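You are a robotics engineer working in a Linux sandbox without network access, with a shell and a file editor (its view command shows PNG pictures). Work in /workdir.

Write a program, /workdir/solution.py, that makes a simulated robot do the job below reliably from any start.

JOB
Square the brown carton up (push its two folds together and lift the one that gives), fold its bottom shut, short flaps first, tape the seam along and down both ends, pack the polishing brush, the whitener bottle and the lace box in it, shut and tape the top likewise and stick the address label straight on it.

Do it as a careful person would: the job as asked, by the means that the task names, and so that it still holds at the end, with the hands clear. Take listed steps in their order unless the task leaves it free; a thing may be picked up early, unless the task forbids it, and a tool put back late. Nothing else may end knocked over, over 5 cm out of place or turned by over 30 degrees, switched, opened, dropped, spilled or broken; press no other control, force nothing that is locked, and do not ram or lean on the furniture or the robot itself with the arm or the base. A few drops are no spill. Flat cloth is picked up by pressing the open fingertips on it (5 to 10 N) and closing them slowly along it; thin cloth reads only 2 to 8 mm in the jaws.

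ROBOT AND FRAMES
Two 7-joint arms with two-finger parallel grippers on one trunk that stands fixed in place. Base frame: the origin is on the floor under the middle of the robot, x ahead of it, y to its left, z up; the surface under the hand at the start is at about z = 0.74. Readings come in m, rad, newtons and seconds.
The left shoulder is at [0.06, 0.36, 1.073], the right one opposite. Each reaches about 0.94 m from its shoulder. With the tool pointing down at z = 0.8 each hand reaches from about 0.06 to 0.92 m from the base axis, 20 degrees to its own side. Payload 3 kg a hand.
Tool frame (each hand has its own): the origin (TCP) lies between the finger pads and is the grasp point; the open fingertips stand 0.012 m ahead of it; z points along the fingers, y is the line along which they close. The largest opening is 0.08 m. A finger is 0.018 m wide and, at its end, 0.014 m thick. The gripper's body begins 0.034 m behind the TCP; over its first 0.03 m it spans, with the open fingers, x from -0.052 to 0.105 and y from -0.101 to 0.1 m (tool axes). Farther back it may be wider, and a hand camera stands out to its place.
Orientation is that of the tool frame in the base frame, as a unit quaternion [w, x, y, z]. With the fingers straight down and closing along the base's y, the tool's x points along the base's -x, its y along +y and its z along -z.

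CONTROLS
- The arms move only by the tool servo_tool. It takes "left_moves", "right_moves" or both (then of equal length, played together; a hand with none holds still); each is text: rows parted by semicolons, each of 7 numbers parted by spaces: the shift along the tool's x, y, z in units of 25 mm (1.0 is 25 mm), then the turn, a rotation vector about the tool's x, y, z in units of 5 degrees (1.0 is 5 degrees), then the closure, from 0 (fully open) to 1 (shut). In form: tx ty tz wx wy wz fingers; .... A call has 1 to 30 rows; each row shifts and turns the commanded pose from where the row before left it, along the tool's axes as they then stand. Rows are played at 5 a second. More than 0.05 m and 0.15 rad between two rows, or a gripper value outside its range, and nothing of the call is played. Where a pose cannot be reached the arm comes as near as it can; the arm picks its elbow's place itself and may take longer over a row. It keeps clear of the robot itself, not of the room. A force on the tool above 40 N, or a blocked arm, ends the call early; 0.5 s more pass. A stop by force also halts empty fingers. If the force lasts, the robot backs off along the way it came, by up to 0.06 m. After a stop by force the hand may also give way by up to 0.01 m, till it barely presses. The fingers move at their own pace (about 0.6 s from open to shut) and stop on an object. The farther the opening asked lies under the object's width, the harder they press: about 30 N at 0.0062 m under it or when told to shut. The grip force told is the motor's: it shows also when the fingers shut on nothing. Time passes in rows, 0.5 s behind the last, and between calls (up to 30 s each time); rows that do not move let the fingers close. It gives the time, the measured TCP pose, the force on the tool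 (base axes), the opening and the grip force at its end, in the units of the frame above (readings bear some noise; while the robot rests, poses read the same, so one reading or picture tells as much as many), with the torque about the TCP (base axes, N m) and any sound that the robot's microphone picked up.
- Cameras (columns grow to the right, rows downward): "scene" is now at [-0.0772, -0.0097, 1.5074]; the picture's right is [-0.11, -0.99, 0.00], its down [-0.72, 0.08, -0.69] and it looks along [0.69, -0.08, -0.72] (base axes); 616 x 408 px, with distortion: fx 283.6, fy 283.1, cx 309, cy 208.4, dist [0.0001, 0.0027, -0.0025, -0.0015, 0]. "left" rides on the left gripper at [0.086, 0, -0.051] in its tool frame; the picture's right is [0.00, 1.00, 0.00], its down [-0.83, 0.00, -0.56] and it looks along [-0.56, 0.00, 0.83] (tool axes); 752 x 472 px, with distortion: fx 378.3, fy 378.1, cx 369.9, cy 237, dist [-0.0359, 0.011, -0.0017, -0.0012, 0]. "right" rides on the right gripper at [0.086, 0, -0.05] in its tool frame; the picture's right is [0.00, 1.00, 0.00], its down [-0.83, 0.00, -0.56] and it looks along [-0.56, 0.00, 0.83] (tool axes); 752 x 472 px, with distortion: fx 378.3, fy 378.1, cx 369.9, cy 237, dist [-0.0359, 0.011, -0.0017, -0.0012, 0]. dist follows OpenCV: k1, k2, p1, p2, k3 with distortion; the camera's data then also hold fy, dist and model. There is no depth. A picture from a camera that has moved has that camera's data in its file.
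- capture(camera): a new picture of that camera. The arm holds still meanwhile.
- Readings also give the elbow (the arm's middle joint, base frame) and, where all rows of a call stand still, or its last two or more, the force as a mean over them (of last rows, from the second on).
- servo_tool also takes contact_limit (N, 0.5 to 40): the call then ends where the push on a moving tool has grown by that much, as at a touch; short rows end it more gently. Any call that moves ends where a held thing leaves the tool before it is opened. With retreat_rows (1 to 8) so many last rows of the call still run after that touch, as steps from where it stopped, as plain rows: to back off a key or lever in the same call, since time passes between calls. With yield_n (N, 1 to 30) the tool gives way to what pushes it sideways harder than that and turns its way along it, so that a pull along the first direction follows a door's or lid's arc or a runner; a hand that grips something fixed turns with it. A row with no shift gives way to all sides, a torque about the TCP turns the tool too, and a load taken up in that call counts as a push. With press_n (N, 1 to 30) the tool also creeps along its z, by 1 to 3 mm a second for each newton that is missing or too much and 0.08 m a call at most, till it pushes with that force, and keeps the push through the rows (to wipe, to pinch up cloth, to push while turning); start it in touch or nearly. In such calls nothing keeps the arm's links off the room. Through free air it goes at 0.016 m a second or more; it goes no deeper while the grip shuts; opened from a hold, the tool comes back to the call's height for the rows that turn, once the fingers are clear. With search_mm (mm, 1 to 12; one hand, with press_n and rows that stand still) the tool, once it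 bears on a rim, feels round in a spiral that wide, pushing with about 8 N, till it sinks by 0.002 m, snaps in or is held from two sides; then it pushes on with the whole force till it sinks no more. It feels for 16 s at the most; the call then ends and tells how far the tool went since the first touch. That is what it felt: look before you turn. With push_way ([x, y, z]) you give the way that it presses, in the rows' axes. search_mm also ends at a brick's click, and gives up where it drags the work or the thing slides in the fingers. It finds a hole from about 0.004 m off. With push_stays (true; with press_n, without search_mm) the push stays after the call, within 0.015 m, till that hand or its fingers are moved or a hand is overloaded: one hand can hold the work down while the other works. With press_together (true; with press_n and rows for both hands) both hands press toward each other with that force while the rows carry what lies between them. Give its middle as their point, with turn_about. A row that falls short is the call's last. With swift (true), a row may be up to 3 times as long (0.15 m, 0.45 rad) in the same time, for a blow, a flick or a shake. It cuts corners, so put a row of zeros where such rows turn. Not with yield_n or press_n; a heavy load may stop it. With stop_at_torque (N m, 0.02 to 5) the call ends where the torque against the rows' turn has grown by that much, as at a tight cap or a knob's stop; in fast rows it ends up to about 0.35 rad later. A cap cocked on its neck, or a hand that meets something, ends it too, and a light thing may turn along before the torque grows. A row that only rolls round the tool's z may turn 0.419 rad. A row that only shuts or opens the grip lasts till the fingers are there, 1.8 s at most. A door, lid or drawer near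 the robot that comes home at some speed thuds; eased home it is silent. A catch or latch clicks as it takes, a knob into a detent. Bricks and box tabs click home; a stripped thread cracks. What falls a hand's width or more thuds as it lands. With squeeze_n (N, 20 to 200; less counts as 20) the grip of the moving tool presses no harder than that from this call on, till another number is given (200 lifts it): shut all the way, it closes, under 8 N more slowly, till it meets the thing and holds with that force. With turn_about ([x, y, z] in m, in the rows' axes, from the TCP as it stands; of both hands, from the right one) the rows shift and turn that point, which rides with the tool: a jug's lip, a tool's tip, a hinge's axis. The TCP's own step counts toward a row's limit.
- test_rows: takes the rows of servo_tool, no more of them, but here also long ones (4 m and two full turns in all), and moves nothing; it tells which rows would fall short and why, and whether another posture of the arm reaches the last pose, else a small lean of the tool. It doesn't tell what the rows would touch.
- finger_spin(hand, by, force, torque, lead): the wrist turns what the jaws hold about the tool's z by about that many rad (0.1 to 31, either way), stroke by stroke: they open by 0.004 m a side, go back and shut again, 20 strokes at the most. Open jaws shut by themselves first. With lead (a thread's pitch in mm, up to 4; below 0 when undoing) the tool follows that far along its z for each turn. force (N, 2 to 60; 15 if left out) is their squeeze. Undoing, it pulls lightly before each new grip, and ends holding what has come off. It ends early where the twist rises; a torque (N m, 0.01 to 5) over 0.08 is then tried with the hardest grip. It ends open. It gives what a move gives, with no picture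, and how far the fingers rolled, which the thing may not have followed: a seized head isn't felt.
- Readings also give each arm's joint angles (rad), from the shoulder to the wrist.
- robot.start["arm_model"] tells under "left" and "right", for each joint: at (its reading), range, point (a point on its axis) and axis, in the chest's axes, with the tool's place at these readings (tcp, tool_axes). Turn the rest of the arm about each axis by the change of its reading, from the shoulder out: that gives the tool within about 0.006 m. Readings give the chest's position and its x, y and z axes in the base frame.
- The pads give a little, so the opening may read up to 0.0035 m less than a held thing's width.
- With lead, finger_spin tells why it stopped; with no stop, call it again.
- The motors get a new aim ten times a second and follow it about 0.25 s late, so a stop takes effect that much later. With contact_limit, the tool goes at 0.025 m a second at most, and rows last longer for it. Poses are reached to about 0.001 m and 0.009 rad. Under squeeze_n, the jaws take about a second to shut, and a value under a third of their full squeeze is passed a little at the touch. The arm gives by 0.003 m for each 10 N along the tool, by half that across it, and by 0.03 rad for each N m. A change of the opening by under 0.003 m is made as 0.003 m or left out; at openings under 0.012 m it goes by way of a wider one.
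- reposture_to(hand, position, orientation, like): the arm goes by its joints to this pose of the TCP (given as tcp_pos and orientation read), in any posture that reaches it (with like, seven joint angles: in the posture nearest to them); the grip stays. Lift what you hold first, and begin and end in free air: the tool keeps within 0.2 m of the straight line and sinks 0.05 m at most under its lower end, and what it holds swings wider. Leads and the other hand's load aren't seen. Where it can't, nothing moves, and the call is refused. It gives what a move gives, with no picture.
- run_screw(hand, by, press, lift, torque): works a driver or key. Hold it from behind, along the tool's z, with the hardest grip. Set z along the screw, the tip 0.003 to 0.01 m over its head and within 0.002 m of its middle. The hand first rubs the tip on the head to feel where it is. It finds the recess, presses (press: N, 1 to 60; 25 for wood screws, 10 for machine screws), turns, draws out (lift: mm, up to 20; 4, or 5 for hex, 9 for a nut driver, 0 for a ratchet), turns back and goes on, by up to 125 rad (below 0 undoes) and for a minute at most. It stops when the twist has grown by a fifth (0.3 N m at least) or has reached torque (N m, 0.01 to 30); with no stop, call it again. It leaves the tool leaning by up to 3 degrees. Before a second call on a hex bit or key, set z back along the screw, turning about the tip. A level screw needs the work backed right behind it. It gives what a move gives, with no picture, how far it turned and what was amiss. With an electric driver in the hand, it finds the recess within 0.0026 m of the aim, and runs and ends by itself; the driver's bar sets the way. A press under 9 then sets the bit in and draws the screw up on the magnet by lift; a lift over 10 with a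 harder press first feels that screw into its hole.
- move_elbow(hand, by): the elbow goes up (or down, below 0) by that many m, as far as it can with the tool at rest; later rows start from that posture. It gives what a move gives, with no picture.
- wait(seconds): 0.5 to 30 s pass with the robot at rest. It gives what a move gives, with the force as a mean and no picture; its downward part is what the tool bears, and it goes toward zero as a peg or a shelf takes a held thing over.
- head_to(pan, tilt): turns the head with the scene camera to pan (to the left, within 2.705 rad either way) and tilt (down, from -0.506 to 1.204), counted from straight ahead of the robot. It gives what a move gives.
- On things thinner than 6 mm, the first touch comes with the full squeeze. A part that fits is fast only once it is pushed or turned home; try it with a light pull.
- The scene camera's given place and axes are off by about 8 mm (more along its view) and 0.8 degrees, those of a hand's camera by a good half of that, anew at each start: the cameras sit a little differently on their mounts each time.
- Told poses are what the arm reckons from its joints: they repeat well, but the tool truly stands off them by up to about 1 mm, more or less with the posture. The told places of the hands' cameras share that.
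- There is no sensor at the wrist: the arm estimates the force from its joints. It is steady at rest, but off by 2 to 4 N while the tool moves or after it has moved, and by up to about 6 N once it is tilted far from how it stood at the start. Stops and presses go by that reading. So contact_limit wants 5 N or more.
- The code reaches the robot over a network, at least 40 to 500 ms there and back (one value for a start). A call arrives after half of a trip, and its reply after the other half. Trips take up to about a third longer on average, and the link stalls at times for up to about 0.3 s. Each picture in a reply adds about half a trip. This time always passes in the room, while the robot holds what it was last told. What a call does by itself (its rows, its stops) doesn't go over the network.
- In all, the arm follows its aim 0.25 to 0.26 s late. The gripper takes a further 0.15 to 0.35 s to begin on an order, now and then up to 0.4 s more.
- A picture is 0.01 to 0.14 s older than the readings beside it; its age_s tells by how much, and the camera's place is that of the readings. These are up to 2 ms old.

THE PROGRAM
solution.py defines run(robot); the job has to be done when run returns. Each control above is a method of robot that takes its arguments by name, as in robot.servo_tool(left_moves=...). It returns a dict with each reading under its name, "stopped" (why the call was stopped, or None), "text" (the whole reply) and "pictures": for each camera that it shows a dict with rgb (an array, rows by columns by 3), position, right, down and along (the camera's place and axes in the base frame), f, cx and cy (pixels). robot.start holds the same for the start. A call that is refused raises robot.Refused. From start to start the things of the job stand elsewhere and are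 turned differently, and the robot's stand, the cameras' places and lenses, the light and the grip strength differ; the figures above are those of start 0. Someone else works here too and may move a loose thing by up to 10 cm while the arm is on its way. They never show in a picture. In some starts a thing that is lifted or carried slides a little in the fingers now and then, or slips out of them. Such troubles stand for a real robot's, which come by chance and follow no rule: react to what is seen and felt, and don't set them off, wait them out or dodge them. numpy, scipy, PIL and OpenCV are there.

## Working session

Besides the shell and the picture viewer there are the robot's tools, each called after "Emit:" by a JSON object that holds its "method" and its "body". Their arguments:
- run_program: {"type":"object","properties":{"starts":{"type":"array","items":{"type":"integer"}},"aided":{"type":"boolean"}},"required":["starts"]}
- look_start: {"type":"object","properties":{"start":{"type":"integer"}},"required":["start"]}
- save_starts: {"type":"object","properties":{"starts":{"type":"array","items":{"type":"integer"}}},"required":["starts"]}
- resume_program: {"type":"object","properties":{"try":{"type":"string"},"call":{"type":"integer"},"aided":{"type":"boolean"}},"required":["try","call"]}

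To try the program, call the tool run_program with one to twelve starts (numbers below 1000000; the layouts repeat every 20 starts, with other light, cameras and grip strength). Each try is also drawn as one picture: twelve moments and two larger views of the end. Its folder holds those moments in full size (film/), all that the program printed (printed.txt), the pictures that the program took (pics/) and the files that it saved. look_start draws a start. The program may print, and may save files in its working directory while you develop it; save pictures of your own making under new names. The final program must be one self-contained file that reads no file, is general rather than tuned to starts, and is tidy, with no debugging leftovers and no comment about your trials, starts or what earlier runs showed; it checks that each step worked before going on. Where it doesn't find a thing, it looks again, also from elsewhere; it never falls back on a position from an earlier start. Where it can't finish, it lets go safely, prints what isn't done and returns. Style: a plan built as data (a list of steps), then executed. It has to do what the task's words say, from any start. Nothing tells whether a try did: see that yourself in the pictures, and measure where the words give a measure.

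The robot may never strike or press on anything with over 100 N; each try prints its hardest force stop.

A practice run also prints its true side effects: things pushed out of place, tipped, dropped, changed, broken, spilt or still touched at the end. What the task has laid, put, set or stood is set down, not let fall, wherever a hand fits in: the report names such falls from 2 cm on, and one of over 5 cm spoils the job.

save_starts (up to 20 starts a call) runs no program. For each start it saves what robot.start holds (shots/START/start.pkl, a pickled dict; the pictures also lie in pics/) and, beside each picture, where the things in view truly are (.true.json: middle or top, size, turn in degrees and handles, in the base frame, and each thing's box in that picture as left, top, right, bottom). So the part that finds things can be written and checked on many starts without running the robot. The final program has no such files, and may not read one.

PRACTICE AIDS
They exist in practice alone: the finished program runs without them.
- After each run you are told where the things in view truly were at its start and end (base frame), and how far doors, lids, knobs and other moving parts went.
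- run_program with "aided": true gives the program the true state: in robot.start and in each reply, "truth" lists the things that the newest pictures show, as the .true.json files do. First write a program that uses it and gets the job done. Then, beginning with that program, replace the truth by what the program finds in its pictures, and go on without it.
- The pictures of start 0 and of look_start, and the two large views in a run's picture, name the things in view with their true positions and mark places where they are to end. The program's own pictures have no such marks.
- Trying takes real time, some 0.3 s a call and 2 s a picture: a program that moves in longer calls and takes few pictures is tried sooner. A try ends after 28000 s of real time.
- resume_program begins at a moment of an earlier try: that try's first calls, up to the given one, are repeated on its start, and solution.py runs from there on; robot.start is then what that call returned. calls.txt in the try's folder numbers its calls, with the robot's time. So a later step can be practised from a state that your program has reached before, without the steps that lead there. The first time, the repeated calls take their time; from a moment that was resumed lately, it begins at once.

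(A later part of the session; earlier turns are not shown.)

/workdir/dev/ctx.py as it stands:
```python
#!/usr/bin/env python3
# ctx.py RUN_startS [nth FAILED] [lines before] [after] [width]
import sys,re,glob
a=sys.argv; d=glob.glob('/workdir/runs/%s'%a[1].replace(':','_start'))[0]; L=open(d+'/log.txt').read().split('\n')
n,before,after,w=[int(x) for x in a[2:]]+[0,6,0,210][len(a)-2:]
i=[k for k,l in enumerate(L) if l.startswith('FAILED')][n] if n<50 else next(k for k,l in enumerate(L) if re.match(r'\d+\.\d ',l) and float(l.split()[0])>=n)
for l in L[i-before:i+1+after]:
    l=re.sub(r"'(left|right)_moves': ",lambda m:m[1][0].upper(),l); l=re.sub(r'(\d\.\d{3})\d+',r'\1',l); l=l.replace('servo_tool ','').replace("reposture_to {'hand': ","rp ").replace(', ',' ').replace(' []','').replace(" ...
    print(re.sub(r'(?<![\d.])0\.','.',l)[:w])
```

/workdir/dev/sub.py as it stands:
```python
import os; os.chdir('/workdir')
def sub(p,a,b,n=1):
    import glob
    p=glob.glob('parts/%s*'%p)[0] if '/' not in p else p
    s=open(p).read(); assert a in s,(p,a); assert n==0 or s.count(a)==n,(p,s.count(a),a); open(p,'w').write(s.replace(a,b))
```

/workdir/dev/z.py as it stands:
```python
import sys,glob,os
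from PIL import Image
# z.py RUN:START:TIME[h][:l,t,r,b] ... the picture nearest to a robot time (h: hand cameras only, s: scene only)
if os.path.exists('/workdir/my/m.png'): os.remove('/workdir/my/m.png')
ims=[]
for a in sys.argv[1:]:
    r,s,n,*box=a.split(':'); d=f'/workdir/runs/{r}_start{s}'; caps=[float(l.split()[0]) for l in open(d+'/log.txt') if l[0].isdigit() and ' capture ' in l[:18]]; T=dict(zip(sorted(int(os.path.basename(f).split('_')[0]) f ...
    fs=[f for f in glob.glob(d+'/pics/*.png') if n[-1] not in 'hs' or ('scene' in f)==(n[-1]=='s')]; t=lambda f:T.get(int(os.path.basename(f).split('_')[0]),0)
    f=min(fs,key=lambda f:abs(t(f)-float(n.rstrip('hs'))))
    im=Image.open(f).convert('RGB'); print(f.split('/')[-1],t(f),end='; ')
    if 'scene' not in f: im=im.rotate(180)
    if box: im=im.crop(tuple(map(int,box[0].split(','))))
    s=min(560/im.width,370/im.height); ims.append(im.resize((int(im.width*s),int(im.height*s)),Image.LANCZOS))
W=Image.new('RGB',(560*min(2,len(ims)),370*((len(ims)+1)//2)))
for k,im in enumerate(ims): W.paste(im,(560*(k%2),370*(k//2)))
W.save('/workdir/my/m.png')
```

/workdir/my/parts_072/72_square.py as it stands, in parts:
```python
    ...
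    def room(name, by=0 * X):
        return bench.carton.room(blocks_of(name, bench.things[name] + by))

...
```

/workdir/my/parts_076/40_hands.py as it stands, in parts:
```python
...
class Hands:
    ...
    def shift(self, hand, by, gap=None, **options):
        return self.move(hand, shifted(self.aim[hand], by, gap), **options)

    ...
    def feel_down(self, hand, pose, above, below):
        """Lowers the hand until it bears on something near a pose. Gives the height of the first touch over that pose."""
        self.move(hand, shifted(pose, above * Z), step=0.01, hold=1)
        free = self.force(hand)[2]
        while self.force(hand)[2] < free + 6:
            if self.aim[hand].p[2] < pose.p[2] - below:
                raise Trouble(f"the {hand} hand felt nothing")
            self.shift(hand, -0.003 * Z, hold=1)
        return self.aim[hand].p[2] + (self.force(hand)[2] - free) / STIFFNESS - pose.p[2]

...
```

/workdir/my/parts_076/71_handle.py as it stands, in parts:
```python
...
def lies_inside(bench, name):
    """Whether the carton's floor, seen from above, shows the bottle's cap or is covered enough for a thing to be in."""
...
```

```bash
cd /workdir && python3 dev/ctx.py 076:40 0 7 0 190; python3 dev/ctx.py 076:77 0 7 0 190; python3 dev/ctx.py 076:61 0 14 0 150 | sed -n '1,4p;13,15p';  python3 dev/ctx.py 076:77 1 5 0 190
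```

```text
499.9 test_rows {L1} l pNone FNone g.0/0 r pNone FNone g.0/0 ['every row is in reach']
501.9 {L3} l p[.525 .106 .870] F[1.3 1.3 1.3] g71.6/0 r p[.400 -.519 1.220] F[1.9 1.5 -.2] g50.0/0
501.9 capture 'scene'} [.49 -.123 .792] 32.0/90 FBF=90 RBF=91
501.9 capture 'left'} [.49 -.123 .792] 32.0/90 FBF=90 RBF=91
504.6 {L4} l p[.526 .106 .815] F[1.1 -.5 -.1] g71.6/0 r p[.400 -.519 1.220] F[.8 1.1 -.1] g50.0/0
507.6 {L12 'contact_limit': 10} l p[.526 .106 .760] F[.7 .5 1.4] g71.6/0 r p[.400 -.519 1.220] F[1.6 1.5 .1] g50.0/0
512.4 {L7 'squeeze_n': 20} l p[.526 .106 .760] F[.8 .4 1.4] g.0/0 r p[.400 -.519 1.220] F[1.6 1.5 .2] g50.0/0
FAILED 5 pack t=512 Trouble('the left hand missed the lace box') ['pack:2283' 'take:1697']
505.0 test_rows {L1} l pNone FNone g.0/0 r pNone FNone g.0/0 ['every row is in reach']
506.9 {L3} l p[.367 .268 .870] F[-.1 .8 -.5] g72.0/0 r p[.4 -.52 1.22] F[-.1 -1.9 .0] g40.5/0
506.9 capture 'scene'} [.42 -.142 .792] 48.0/90 
506.9 capture 'left'} [.42 -.142 .792] 48.0/90 
509.7 {L4} l p[.367 .269 .816] F[1.1 1.0 .1] g72.0/0 r p[.399 -.519 1.220] F[.6 -1.0 .4] g40.5/0
513.1 {L12 'contact_limit': 10} l p[.367 .268 .760] F[-.8 .8 .1] g72.0/0 r p[.4 -.520 1.22] F[.6 -1.9 .3] g40.5/0
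515.9 {L7 'squeeze_n': 20} l p[.367 .268 .760] F[-.8 .9 .2] g.0/17 r p[.399 -.52 1.22] F[.6 -1.9 .3] g40.5/0
FAILED 5 pack t=516 Trouble('the left hand missed the lace box') ['pack:2283' 'take:1697']
556.7 {R3} l p[.400 .519 1.220] F[-.5 1.8 .7] g.0/25 r p[.352 .319 .861] F[-.2 -1.5 -.2] g.0/24
556.7 capture 'scene'} [.419 -.102 .792] 48.0/90 
559.3 {R7} l p[.400 .519 1.220] F[-.4 1.8 .6] g.0/25 r p[.351 .319 .803] F[.5 .4 -1.4] g.0/24
560.5 {R2} l p[.400 .519 1.220] F[-.4 1.9 .7] g.0/25 r p[.351 .319 .801] F[.9 .2 -1.7] g.0/24
569.4 {R2} l p[.400 .519 1.220] F[-.4 1.8 .7] g.0/25 r p[.351 .319 .773] F[-.1 .0 .3] g.0/24
570.4 {R2} l p[.400 .519 1.220] F[-.4 1.8 .6] g.0/25 r p[.351 .318 .770] F[.1 .2 .0] g.0/24
FAILED 5 pack t=570 Trouble('the right hand felt nothing') ['pack:2282' 'slide_aside:1740' 'feel_down:488']
582.2 {L2} l p[.379 .372 .792] F[.1 .9 -.1] g.0/16 r p[.399 -.519 1.220] F[.8 -1.1 .2] g40.5/0
583.2 {L2} l p[.38 .371 .788] F[-.1 2.0 .0] g.0/17 r p[.399 -.519 1.220] F[.8 -.8 .1] g40.5/0
584.2 {L2} l p[.379 .372 .786] F[.1 1.2 -1.0] g.0/16 r p[.4 -.519 1.220] F[.6 -.8 .1] g40.5/0
585.2 {L2} l p[.38 .371 .782] F[-.1 .4 -.4] g.0/16 r p[.4 -.519 1.220] F[.7 -.7 .1] g40.5/0
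586.3 {L2} l p[.379 .371 .782] F[-.9 .2 2.6] g.0/16 r p[.399 -.519 1.220] F[.9 -.6 .0] g40.5/0 ['stopped in row 2 (left hand): the force on the tool passed its limit at 40 N (the readings ar
FAILED 5 pack t=586 Trouble('stopped in row 2 (left hand): the force on the tool passed its limit at 40 N (the readings are from after the stop); the commanded pose is now the measured one')
```

```bash
cd /workdir && python3 dev/z.py 076:77:506.9h 076:77:516s:60,100,400,330 076:61:556.7s:60,100,400,330 076:61:570.4s:60,100,400,330; grep -h "^#= 5 pack" runs/076_start{40,61,77}/log.txt | sed 's/upright.*|.*brush/ brush/' | cut -c1-220
```

```text
282_left.png 506.9; 286_scene.png 515.9; 284_scene.png 556.7; 297_scene.png 570.4; #= 5 pack t=512 real 25 cpu 1  brush [0.652, 0.186, 0.759]/19.0/0 bottle [0.524, -0.025, 0.775]/173.0/0 box [0.465, 0.038, 0.755]/118.0/0
#= 5 pack t=589 real 61 cpu 3  brush [0.652, 0.186, 0.759]/19.0/0 bottle [0.524, -0.025, 0.775]/173.0/0 box [0.541, -0.154, 0.761]/-57.0/6
#= 5 pack t=570 real 17 cpu 1  brush [0.415, 0.125, 0.759]/0.0/0 bottle [0.387, 0.207, 0.775]/10.0/0
#= 5 pack t=648 real 74 cpu 3  brush [0.415, 0.125, 0.759]/0.0/0 bottle [0.387, 0.207, 0.775]/10.0/0 box [0.476, -0.122, 0.761]/-42.0/6
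#= 5 pack t=516 real 16 cpu 1  brush [0.46, 0.144, 0.759]/-170.0/0 bottle [0.47, 0.298, 0.775]/8.0/0 box [0.381, 0.371, 0.755]/141.0/0
#= 5 pack t=586 real 18 cpu 1  brush [0.46, 0.144, 0.759]/-170.0/0 bottle [0.47, 0.298, 0.775]/8.0/0 box [0.381, 0.371, 0.755]/141.0/0
#= 5 pack t=677 real 82 cpu 5  brush [0.46, 0.144, 0.759]/-170.0/0 bottle [0.47, 0.298, 0.775]/8.0/0 box [0.473, -0.123, 0.762]/-41.0/6
```

View /workdir/my/m.png

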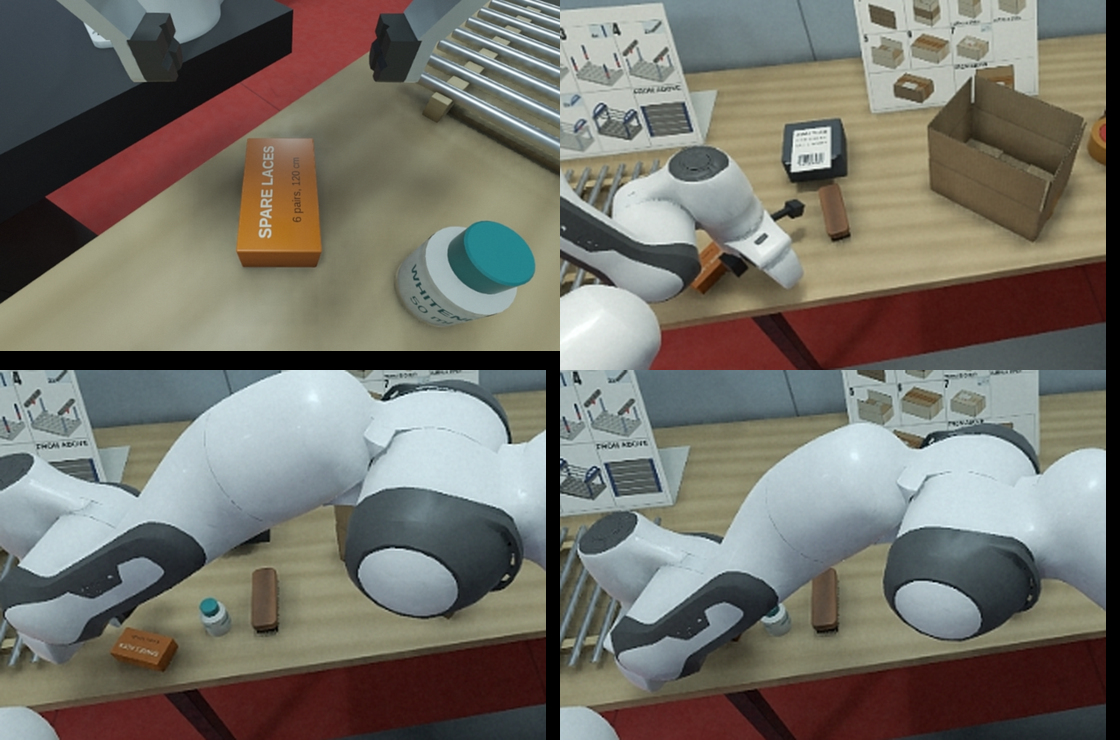

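```bash
cd /workdir && python3 - <<'E'
exec(open('dev/sub.py').read())
sub('40',"self.shift(hand, -0.003 * Z, hold=1)","self.shift(hand, -0.003 * Z, step=0.001, hold=1)")
E
python3 dev/z.py 076:75:645h 076:75:652h 076:75:700s:300,80,616,290 076:75:706h; python3 dev/ctx.py 076:75 0 75 0 170 | grep -v -E "rp |test_rows" | sed -E 's/l p\[[^]]*\] F\[[^]]*\] g[0-9./]* //' | cut -c1-100 | head -58
```

```text
307_right.png 646.1; 310_left.png 651.9; 342_scene.png 701.0; 344_right.png 704.6; 522.8 capture 'scene'} [.42 -.105 .876] -129.0/90 LBF=94 FBF=48 LW=88 BBF=49 RBF=94
526.6 {L4} r p[.607 -.008 1.146] F[-2.7 .0 -3.4] g22.0/23
535.4 {L2} r p[.607 -.008 1.146] F[-2.2 -.5 -3.7] g22.0/23
538.9 {L14} r p[.607 -.008 1.146] F[-2.1 -.5 -3.8] g22.0/23
540.7 {R6} r p[.594 -.023 1.048] F[-2.3 .5 -2.0] g22.0/23
542.2 {R4} r p[.589 -.031 1.048] F[-1.6 .8 -3.7] g22.0/22
543.5 {R3} r p[.585 -.036 1.048] F[-.7 .8 -3.0] g22.0/23
544.5 {R2} r p[.584 -.037 1.048] F[-.6 1.1 -2.7] g22.0/23
545.6 {R2} r p[.583 -.038 1.048] F[.6 2.5 -3.2] g22.0/22
546.9 {R2} r p[.582 -.040 1.048] F[1.5 3.6 -2.9] g22.0/23
547.9 {R2} r p[.581 -.040 1.048] F[1.5 3.9 -3.7] g22.0/23
549.0 {R2} r p[.580 -.043 1.049] F[1.0 4.2 -3.3] g22.3/23
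550.0 {R2} r p[.579 -.044 1.048] F[1.2 4.7 -2.4] g22.6/23
554.4 {R18} r p[.577 -.044 1.131] F[-.9 -.5 -4.4] g22.0/23 ['heard: rip']
555.4 {R2} r p[.574 -.049 1.128] F[-1.1 -.5 -3.5] g22.0/23
556.5 {R2} r p[.573 -.048 1.125] F[-.6 -.4 -3.3] g22.0/23
557.5 {R2} r p[.574 -.049 1.122] F[-1.6 -.2 -2.7] g22.0/23
558.6 {R2} r p[.573 -.048 1.119] F[-1.6 -.4 -2.6] g22.0/23
559.7 {R2} r p[.573 -.048 1.115] F[-1.6 -.8 -2.2] g22.0/23 ['heard: snap rip']
560.7 {R2} r p[.574 -.048 1.115] F[-1.6 .1 5.2] g22.0/23
563.8 {R12} r p[.528 -.107 1.117] F[.5 3.6 14.1] g22.0/23 ['heard: rip']
565.5 {L5} r p[.528 -.107 1.117] F[.4 2.8 13.4] g22.0/23
578.5 {R27} r p[.408 -.262 1.100] F[-.3 1.6 4.1] g22.3/23 ['heard: rip rip rip rip']
580.8 {L4} r p[.408 -.262 1.100] F[-.4 1.1 4.3] g22.3/23
586.6 {L2} r p[.407 -.262 1.100] F[-1.5 .6 5.1] g22.3/23
588.5 {L6} r p[.408 -.262 1.100] F[-.5 .5 4.3] g22.3/23
594.3 {R26} r p[.306 -.390 1.024] F[-2.8 -.1 -3.8] g22.0/23 ['heard: rip rip']
595.6 {R3} r p[.311 -.385 1.024] F[-3.6 .3 -5.3] g22.0/23
596.9 {R3} r p[.314 -.380 1.025] F[-3.7 -.7 -5.5] g22.0/23
598.1 {R2} r p[.316 -.378 1.024] F[-3.5 -.9 -5.0] g22.0/23
599.1 {R2} r p[.317 -.377 1.025] F[-3.3 -.7 -4.9] g22.0/23
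600.2 {R2} r p[.317 -.376 1.024] F[-4.3 -2.9 -4.7] g22.0/23
601.2 {R2} r p[.319 -.376 1.024] F[-5.6 -3.8 -4.6] g22.3/23 ['heard: rip']
602.3 {R2} r p[.32 -.374 1.025] F[-5.6 -4.7 -4.5] g22.3/23 ['heard: rip']
603.3 {R2} r p[.322 -.372 1.024] F[-5.4 -4.3 -4.4] g22.9/23
607.2 {R16} r p[.322 -.371 .983] F[-3.8 -2.0 -4.0] g22.9/23 ['heard: rip rip']
610.0 {R11} r p[.320 -.373 1.149] F[-1.2 -.6 -4.4] g22.3/24 ['heard: snap']
612.0 {L3} r p[.321 -.373 1.149] F[-1.1 -.8 -4.0] g22.3/23
OTHER POSTURE [-.33 -.01 -.29  2.47  1.02  .62 -.  ] [-.417 -.009 -.194 2.47 1.026 .621 -.005]
OTHER POSTURE [ .22 -.07 -.03  1.96  .1   1.27 -1.04] [.328 -.077 -.131 1.962 .089 1.269 -1.042]
630.8 {R5} r p[.547 -.508 .790] F[-.7 .1 -5.5] g22.0/23
632.9 {R3} r p[.548 -.507 .777] F[-1.4 .0 -2.7] g22.0/23
634.9 {R7} r p[.548 -.507 .770] F[-2.3 1.7 -1.9] g22.0/23
636.8 {R4} r p[.548 -.507 .769] F[-1.8 1.5 -.8] g58.0/0
638.4 {R5} r p[.548 -.507 .879] F[-.5 .8 -3.3] g58.0/0
642.7 capture 'scene'} [.422 -.108 .876] -129.0/90 RBF=97
646.1 capture 'right'} [.422 -.108 .876] -129.0/90 RBF=97 BBF=91 FBF=91 LBF=96
651.9 capture 'left'} [.422 -.108 .876] -129.0/90 LBF=96 LW=89 FBF=91 BBF=91 RBF=97
FAILED 3 tape_seam t=652 Trouble('the tape does not hold the seam') ['tape_seam:2182']
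```

View /workdir/my/m.png

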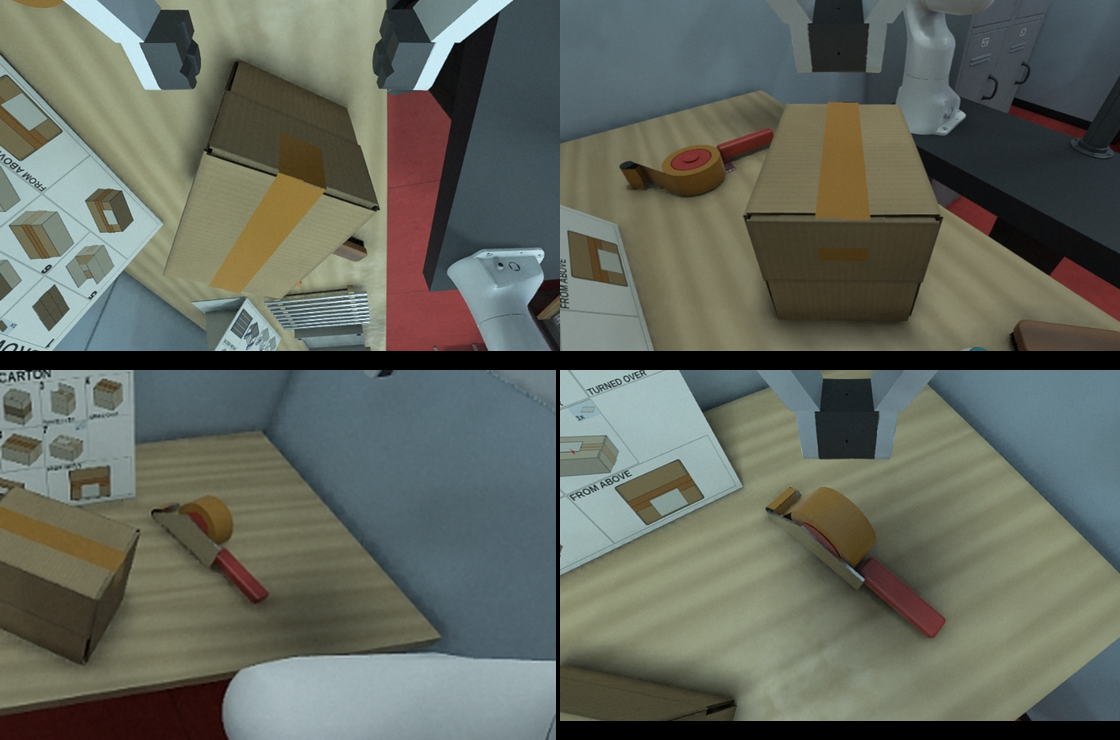

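```bash
cd /workdir && grep -E "^#=|FAILED" runs/076_start68/log.txt | sed -E 's/real [0-9]+ cpu [0-9]+//; s/fl \[[^]]*\]//; s/\| \[[^]]*\] [0-9.\/-]*//; s/[A-Z]+=-?[0-9]+ //g' | grep -v -E " (need|make_room) " | cut -c1-215; python3 dev/z.py 076:68:1403h 076:68:1455s:150,100,450,300 076:68:1512h 076:68:1540h 076:68:1602s:150,100,450,300 076:68:1694s:150,100,450,300
```

```text
#= 0 survey t=33  lying 0.4741 -0.2925 yaw -119.3 sh 2.0    
FAILED 1 slide_clear t=84 Trouble('stopped in row 19 (right hand): the force on the tool passed its limit at 40 N (the readings are from after the stop); the commanded pose is now the measured one') ['slide_clear:19
#= 1 slide_clear t=84  lying 0.4741 -0.2925 yaw -119.3 sh 2.0   
FAILED 1 slide_clear t=461 Trouble('there is no room to open the carton') ['slide_clear:1930']
#= 1 slide_clear t=461  lying 0.3903 -0.2907 yaw -68.1 sh 2.0    
#= 1 slide_clear t=611  lying 0.4202 -0.2759 yaw -51.7 sh 2.1    
#= 1 open_carton t=651  lying 0.4195 -0.2702 yaw -50.7 sh 26.2    
FAILED 1 stand_up t=669 Trouble('the right hand missed the flap') ['stand_up:1958', 'check_pinch:1969']
#= 1 stand_up t=669  bottom up 0.4195 -0.2702 yaw -50.7 sh 30.0   
#= 1 slide_clear t=686  lying 0.5027 -0.2463 yaw -35.6 sh 24.7    
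#= 1 open_carton t=686  lying 0.5027 -0.2463 yaw -35.6 sh 24.7    
#= 1 stand_up t=714  bottom up 0.5101 -0.2425 yaw -35.5 sh 29.6    
#= 1 true_up t=758  bottom up 0.5112 -0.2454 yaw -50.4 sh 90.0    
#= 2 fold_short_flaps t=841  bottom up 0.5274 -0.2401 yaw -138.7 sh 88.9   
#= 2 fold_long_flaps t=874  bottom up 0.5295 -0.2411 yaw -138.3 sh 87.8   
#= 3 tape_seam t=1026  bottom up 0.5307 -0.2437 yaw -138.2 sh 90.0   
#= 4 turn_over t=1105  upright 0.4656 -0.2031 yaw -158.8 sh 90.0    
FAILED 5 pack t=1157 Trouble('stopped in row 1 (right hand): the force on the tool passed its limit at 40 N (the readings are from after the stop); the commanded pose is now the measured one') ['pack:2282', 'slide_a
#= 5 pack t=1157  upright 0.4341 -0.2409 yaw -140.5 sh 90.0   brush [0.333, 0.044, 0.761]/105.0/81 bottle [0.498, 0.22, 0.775]/147.0/0 box [0.309, 0.172, 0.755]/-71.0/0
FAILED 5 pack t=1249 Trouble('stopped in row 4 (left hand): the held thing left the tool; the commanded pose is now the measured one') ['pack:2283', 'take:1700', 'shift:455', 'move:452', 'follow:429']
#= 5 pack t=1249  upright 0.4642 -0.2408 yaw -140.1 sh 90.1   brush [0.333, 0.044, 0.761]/105.0/81 bottle [0.498, 0.22, 0.775]/147.0/0 box [0.338, 0.167, 0.755]/-71.0/0
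FAILED 5 pack t=1316 Trouble('stopped in row 8 (left hand): the held thing left the tool; the commanded pose is now the measured one') ['pack:2283', 'take:1700', 'shift:455', 'move:452', 'follow:429']
#= 5 pack t=1316  upright 0.4640 -0.2409 yaw -140.1 sh 90.1    brush [0.333, 0.044, 0.761]/105.0/81 bottle [0.498, 0.22, 0.775]/147.0/0 box [0.338, 0.159, 0.755]/-76.0/0
#= 5 pack t=1394  upright 0.4639 -0.2414 yaw -140.2 sh 90.2    brush [0.333, 0.044, 0.761]/105.0/81 bottle [0.498, 0.22, 0.775]/147.0/0 box [0.459, -0.2, 0.762]/-50.0/8
FAILED 6 pack t=1403 Trouble('the polishing brush is not under the hand') ['pack:2283', 'take:1689']
#= 6 pack t=1403  upright 0.4639 -0.2414 yaw -140.2 sh 90.2   brush [0.333, 0.044, 0.761]/105.0/81 bottle [0.498, 0.22, 0.775]/147.0/0 box [0.459, -0.2, 0.762]/-50.0/8
FAILED 6 pack t=1441 Trouble('stopped (right hand): the held thing left the tool; the commanded pose is now the measured one') ['pack:2284', 'begin:1610', 'take_up:1605', 'take_up:606', '<genexpr>:606']
#= 6 pack t=1441  upright 0.4637 -0.2412 yaw -140.2 sh 90.2   brush [0.379, 0.006, 0.761]/42.0/81 bottle [0.498, 0.22, 0.775]/147.0/0 box [0.459, -0.2, 0.762]/-50.0/8
FAILED 6 pack t=1520 Trouble('stopped in row 8 (right hand): the held thing left the tool; the commanded pose is now the measured one') ['pack:2283', 'take:1700', 'shift:455', 'move:452', 'follow:429']
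#= 6 pack t=1520  upright 0.4638 -0.2413 yaw -140.2 sh 90.3   brush [0.377, -0.029, 0.761]/43.0/81 bottle [0.498, 0.22, 0.775]/147.0/0
FAILED 6 pack t=1542 Trouble('the right hand met something above the polishing brush') ['pack:2283', 'take:1694']
#= 6 pack t=1542  upright 0.4639 -0.2413 yaw -140.2 sh 90.3   brush [0.365, -0.081, 0.761]/43.0/81 bottle [0.498, 0.22, 0.775]/147.0/0
FAILED 6 pack t=1602 Trouble('stopped in row 12 (left hand): the force on the tool passed its limit at 40 N (the readings are from after the stop); the commanded pose is now the measured one') ['pack:2282', 'slide_a
#= 6 pack t=1602  upright 0.4635 -0.2411 yaw -140.3 sh 90.3   brush [0.37, -0.07, 0.761]/42.0/90 bottle [0.498, 0.22, 0.775]/147.0/0
FAILED 6 pack t=1694 Trouble('the arms cannot reach there') ['pack:2283', 'take:1679', 'begin:1610', 'take_up:1604']
#= 6 pack t=1694  upright 0.4638 -0.2411 yaw -140.2 sh 90.4    brush [0.37, -0.069, 0.761]/43.0/81 bottle [0.498, 0.22, 0.775]/147.0/0
FAILED 6 pack t=1707 Trouble('moved meanwhile: polishing brush') ['pack:2282', 'slide_aside:1739', 'begin:1612', 'recheck:1572']
#= 6 pack t=1707  upright 0.4637 -0.2412 yaw -140.3 sh 90.4   brush [0.37, -0.069, 0.761]/43.0/81 bottle [0.498, 0.22, 0.775]/147.0/0
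633_right.png 1403.3; 670_scene.png 1458.8; 706_right.png 1508.7; 724_right.png 1537.3; 765_scene.png 1601.6; 828_scene.png 1693.8; 
```

View /workdir/my/m.png

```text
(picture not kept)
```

```bash
cd /workdir
grep -c "def draw_nearer" parts/72_square.py; grep -c "step=0.001, hold=1" parts/40_hands.py; python3 dev/ctx.py 076:68 0 22 0 170 | grep -v -E "rp |test_rows|OTHER" | sed -E 's/l p\[[^]]*\] F\[[^]]*\] g[0-9./]* //' | cut -c1-110; sed -n '/^FAILED 1 slide_clear t=84/,/^FAILED 1 slide_clear t=461/p' runs/076_start68/log.txt | grep -E "capture" | awk '{print $1,$5,$6,$8}' | uniq -f1 | tr '\n' ';'
```

```text
1
1
30.1 capture 'right'} [.516 -.218 .742] -120.0/0 
32.8 capture 'scene'} [.516 -.218 .742] -120.0/0 
#= 0 survey t=33 real 52 cpu 10 lying .474 -.292 yaw -119.3 sh 2.0 fl [-.  .  . -.] | [.516 -.218 .742] -120.0
## 1 slide_clear
69.6 {R3} r p[.343 .026 .869] F[1.6 -.8 -1.3] g.0/25
69.6 capture 'scene'} [.516 -.218 .742] -120.0/0 LW=2
72.5 {R7} r p[.343 .026 .811] F[.6 .9 -.5] g.0/25
73.5 {R2} r p[.343 .026 .809] F[.7 1.6 .0] g.0/25
74.4 {R2} r p[.343 .026 .805] F[.3 -.1 -.3] g.0/25
75.4 {R2} r p[.343 .026 .802] F[-.7 -.9 -.2] g.0/25
76.4 {R2} r p[.343 .026 .799] F[-.7 .2 .4] g.0/24
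77.3 {R2} r p[.343 .026 .797] F[-.2 .9 .5] g.0/25
78.3 {R2} r p[.343 .026 .793] F[.8 -.2 -.1] g.0/25
79.3 {R2} r p[.343 .026 .791] F[.8 .4 .9] g.0/25
80.2 {R2} r p[.343 .026 .790] F[-.1 -1.0 7.7] g.0/25
84.5 {R22} r p[.296 .037 .790] F[1.1 .0 .2] g.0/25 ['stopped in row 19 (right hand): the force on the tool pas
FAILED 1 slide_clear t=84 Trouble('stopped in row 19 (right hand): the force on the tool passed its limit at 4
84.5 [0.516, -0.218, -120.0/0;264.6 [0.435, -0.206, -105.0/0;316.0 [0.407, -0.215, -92.0/0;360.9 [0.407, -0.204, -88.0/0;411.5 [0.372, -0.215, -76.0/0;461.3 [0.361, -0.212, -69.0/0;
```

```bash
cd /workdir && python3 dev/z.py 076:68:33s:120,80,520,330 076:68:100s:120,80,520,330 076:68:461s:120,80,520,330 076:68:651s:120,80,520,330; python3 dev/ctx.py 076:68 2 5 0 170 | sed -E 's/l p\[[^]]*\] F\[[^]]*\] g[0-9./]* //'
```

```text
028_scene.png 32.8; 056_scene.png 97.5; 177_scene.png 461.3; 253_scene.png 651.4; 658.4 test_rows {R21} l pNone FNone g.0/0 r pNone FNone g.0/0 ['every row is in reach']
660.2 {R3} r p[.323 -.408 .930] F[1.8 1.3 -3.7] g49.9/0
660.2 capture 'scene'} [.374 -.209 .742] -52.0/0 LW=25
663.2 {R9} r p[.361 -.376 .829] F[2.9 2.6 -3.9] g49.9/0
668.8 {R25} r p[.419 -.329 .955] F[4.7 2.2 -1.6] g.0/25
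FAILED 1 stand_up t=669 Trouble('the right hand missed the flap') ['stand_up:1958' 'check_pinch:1969']
```

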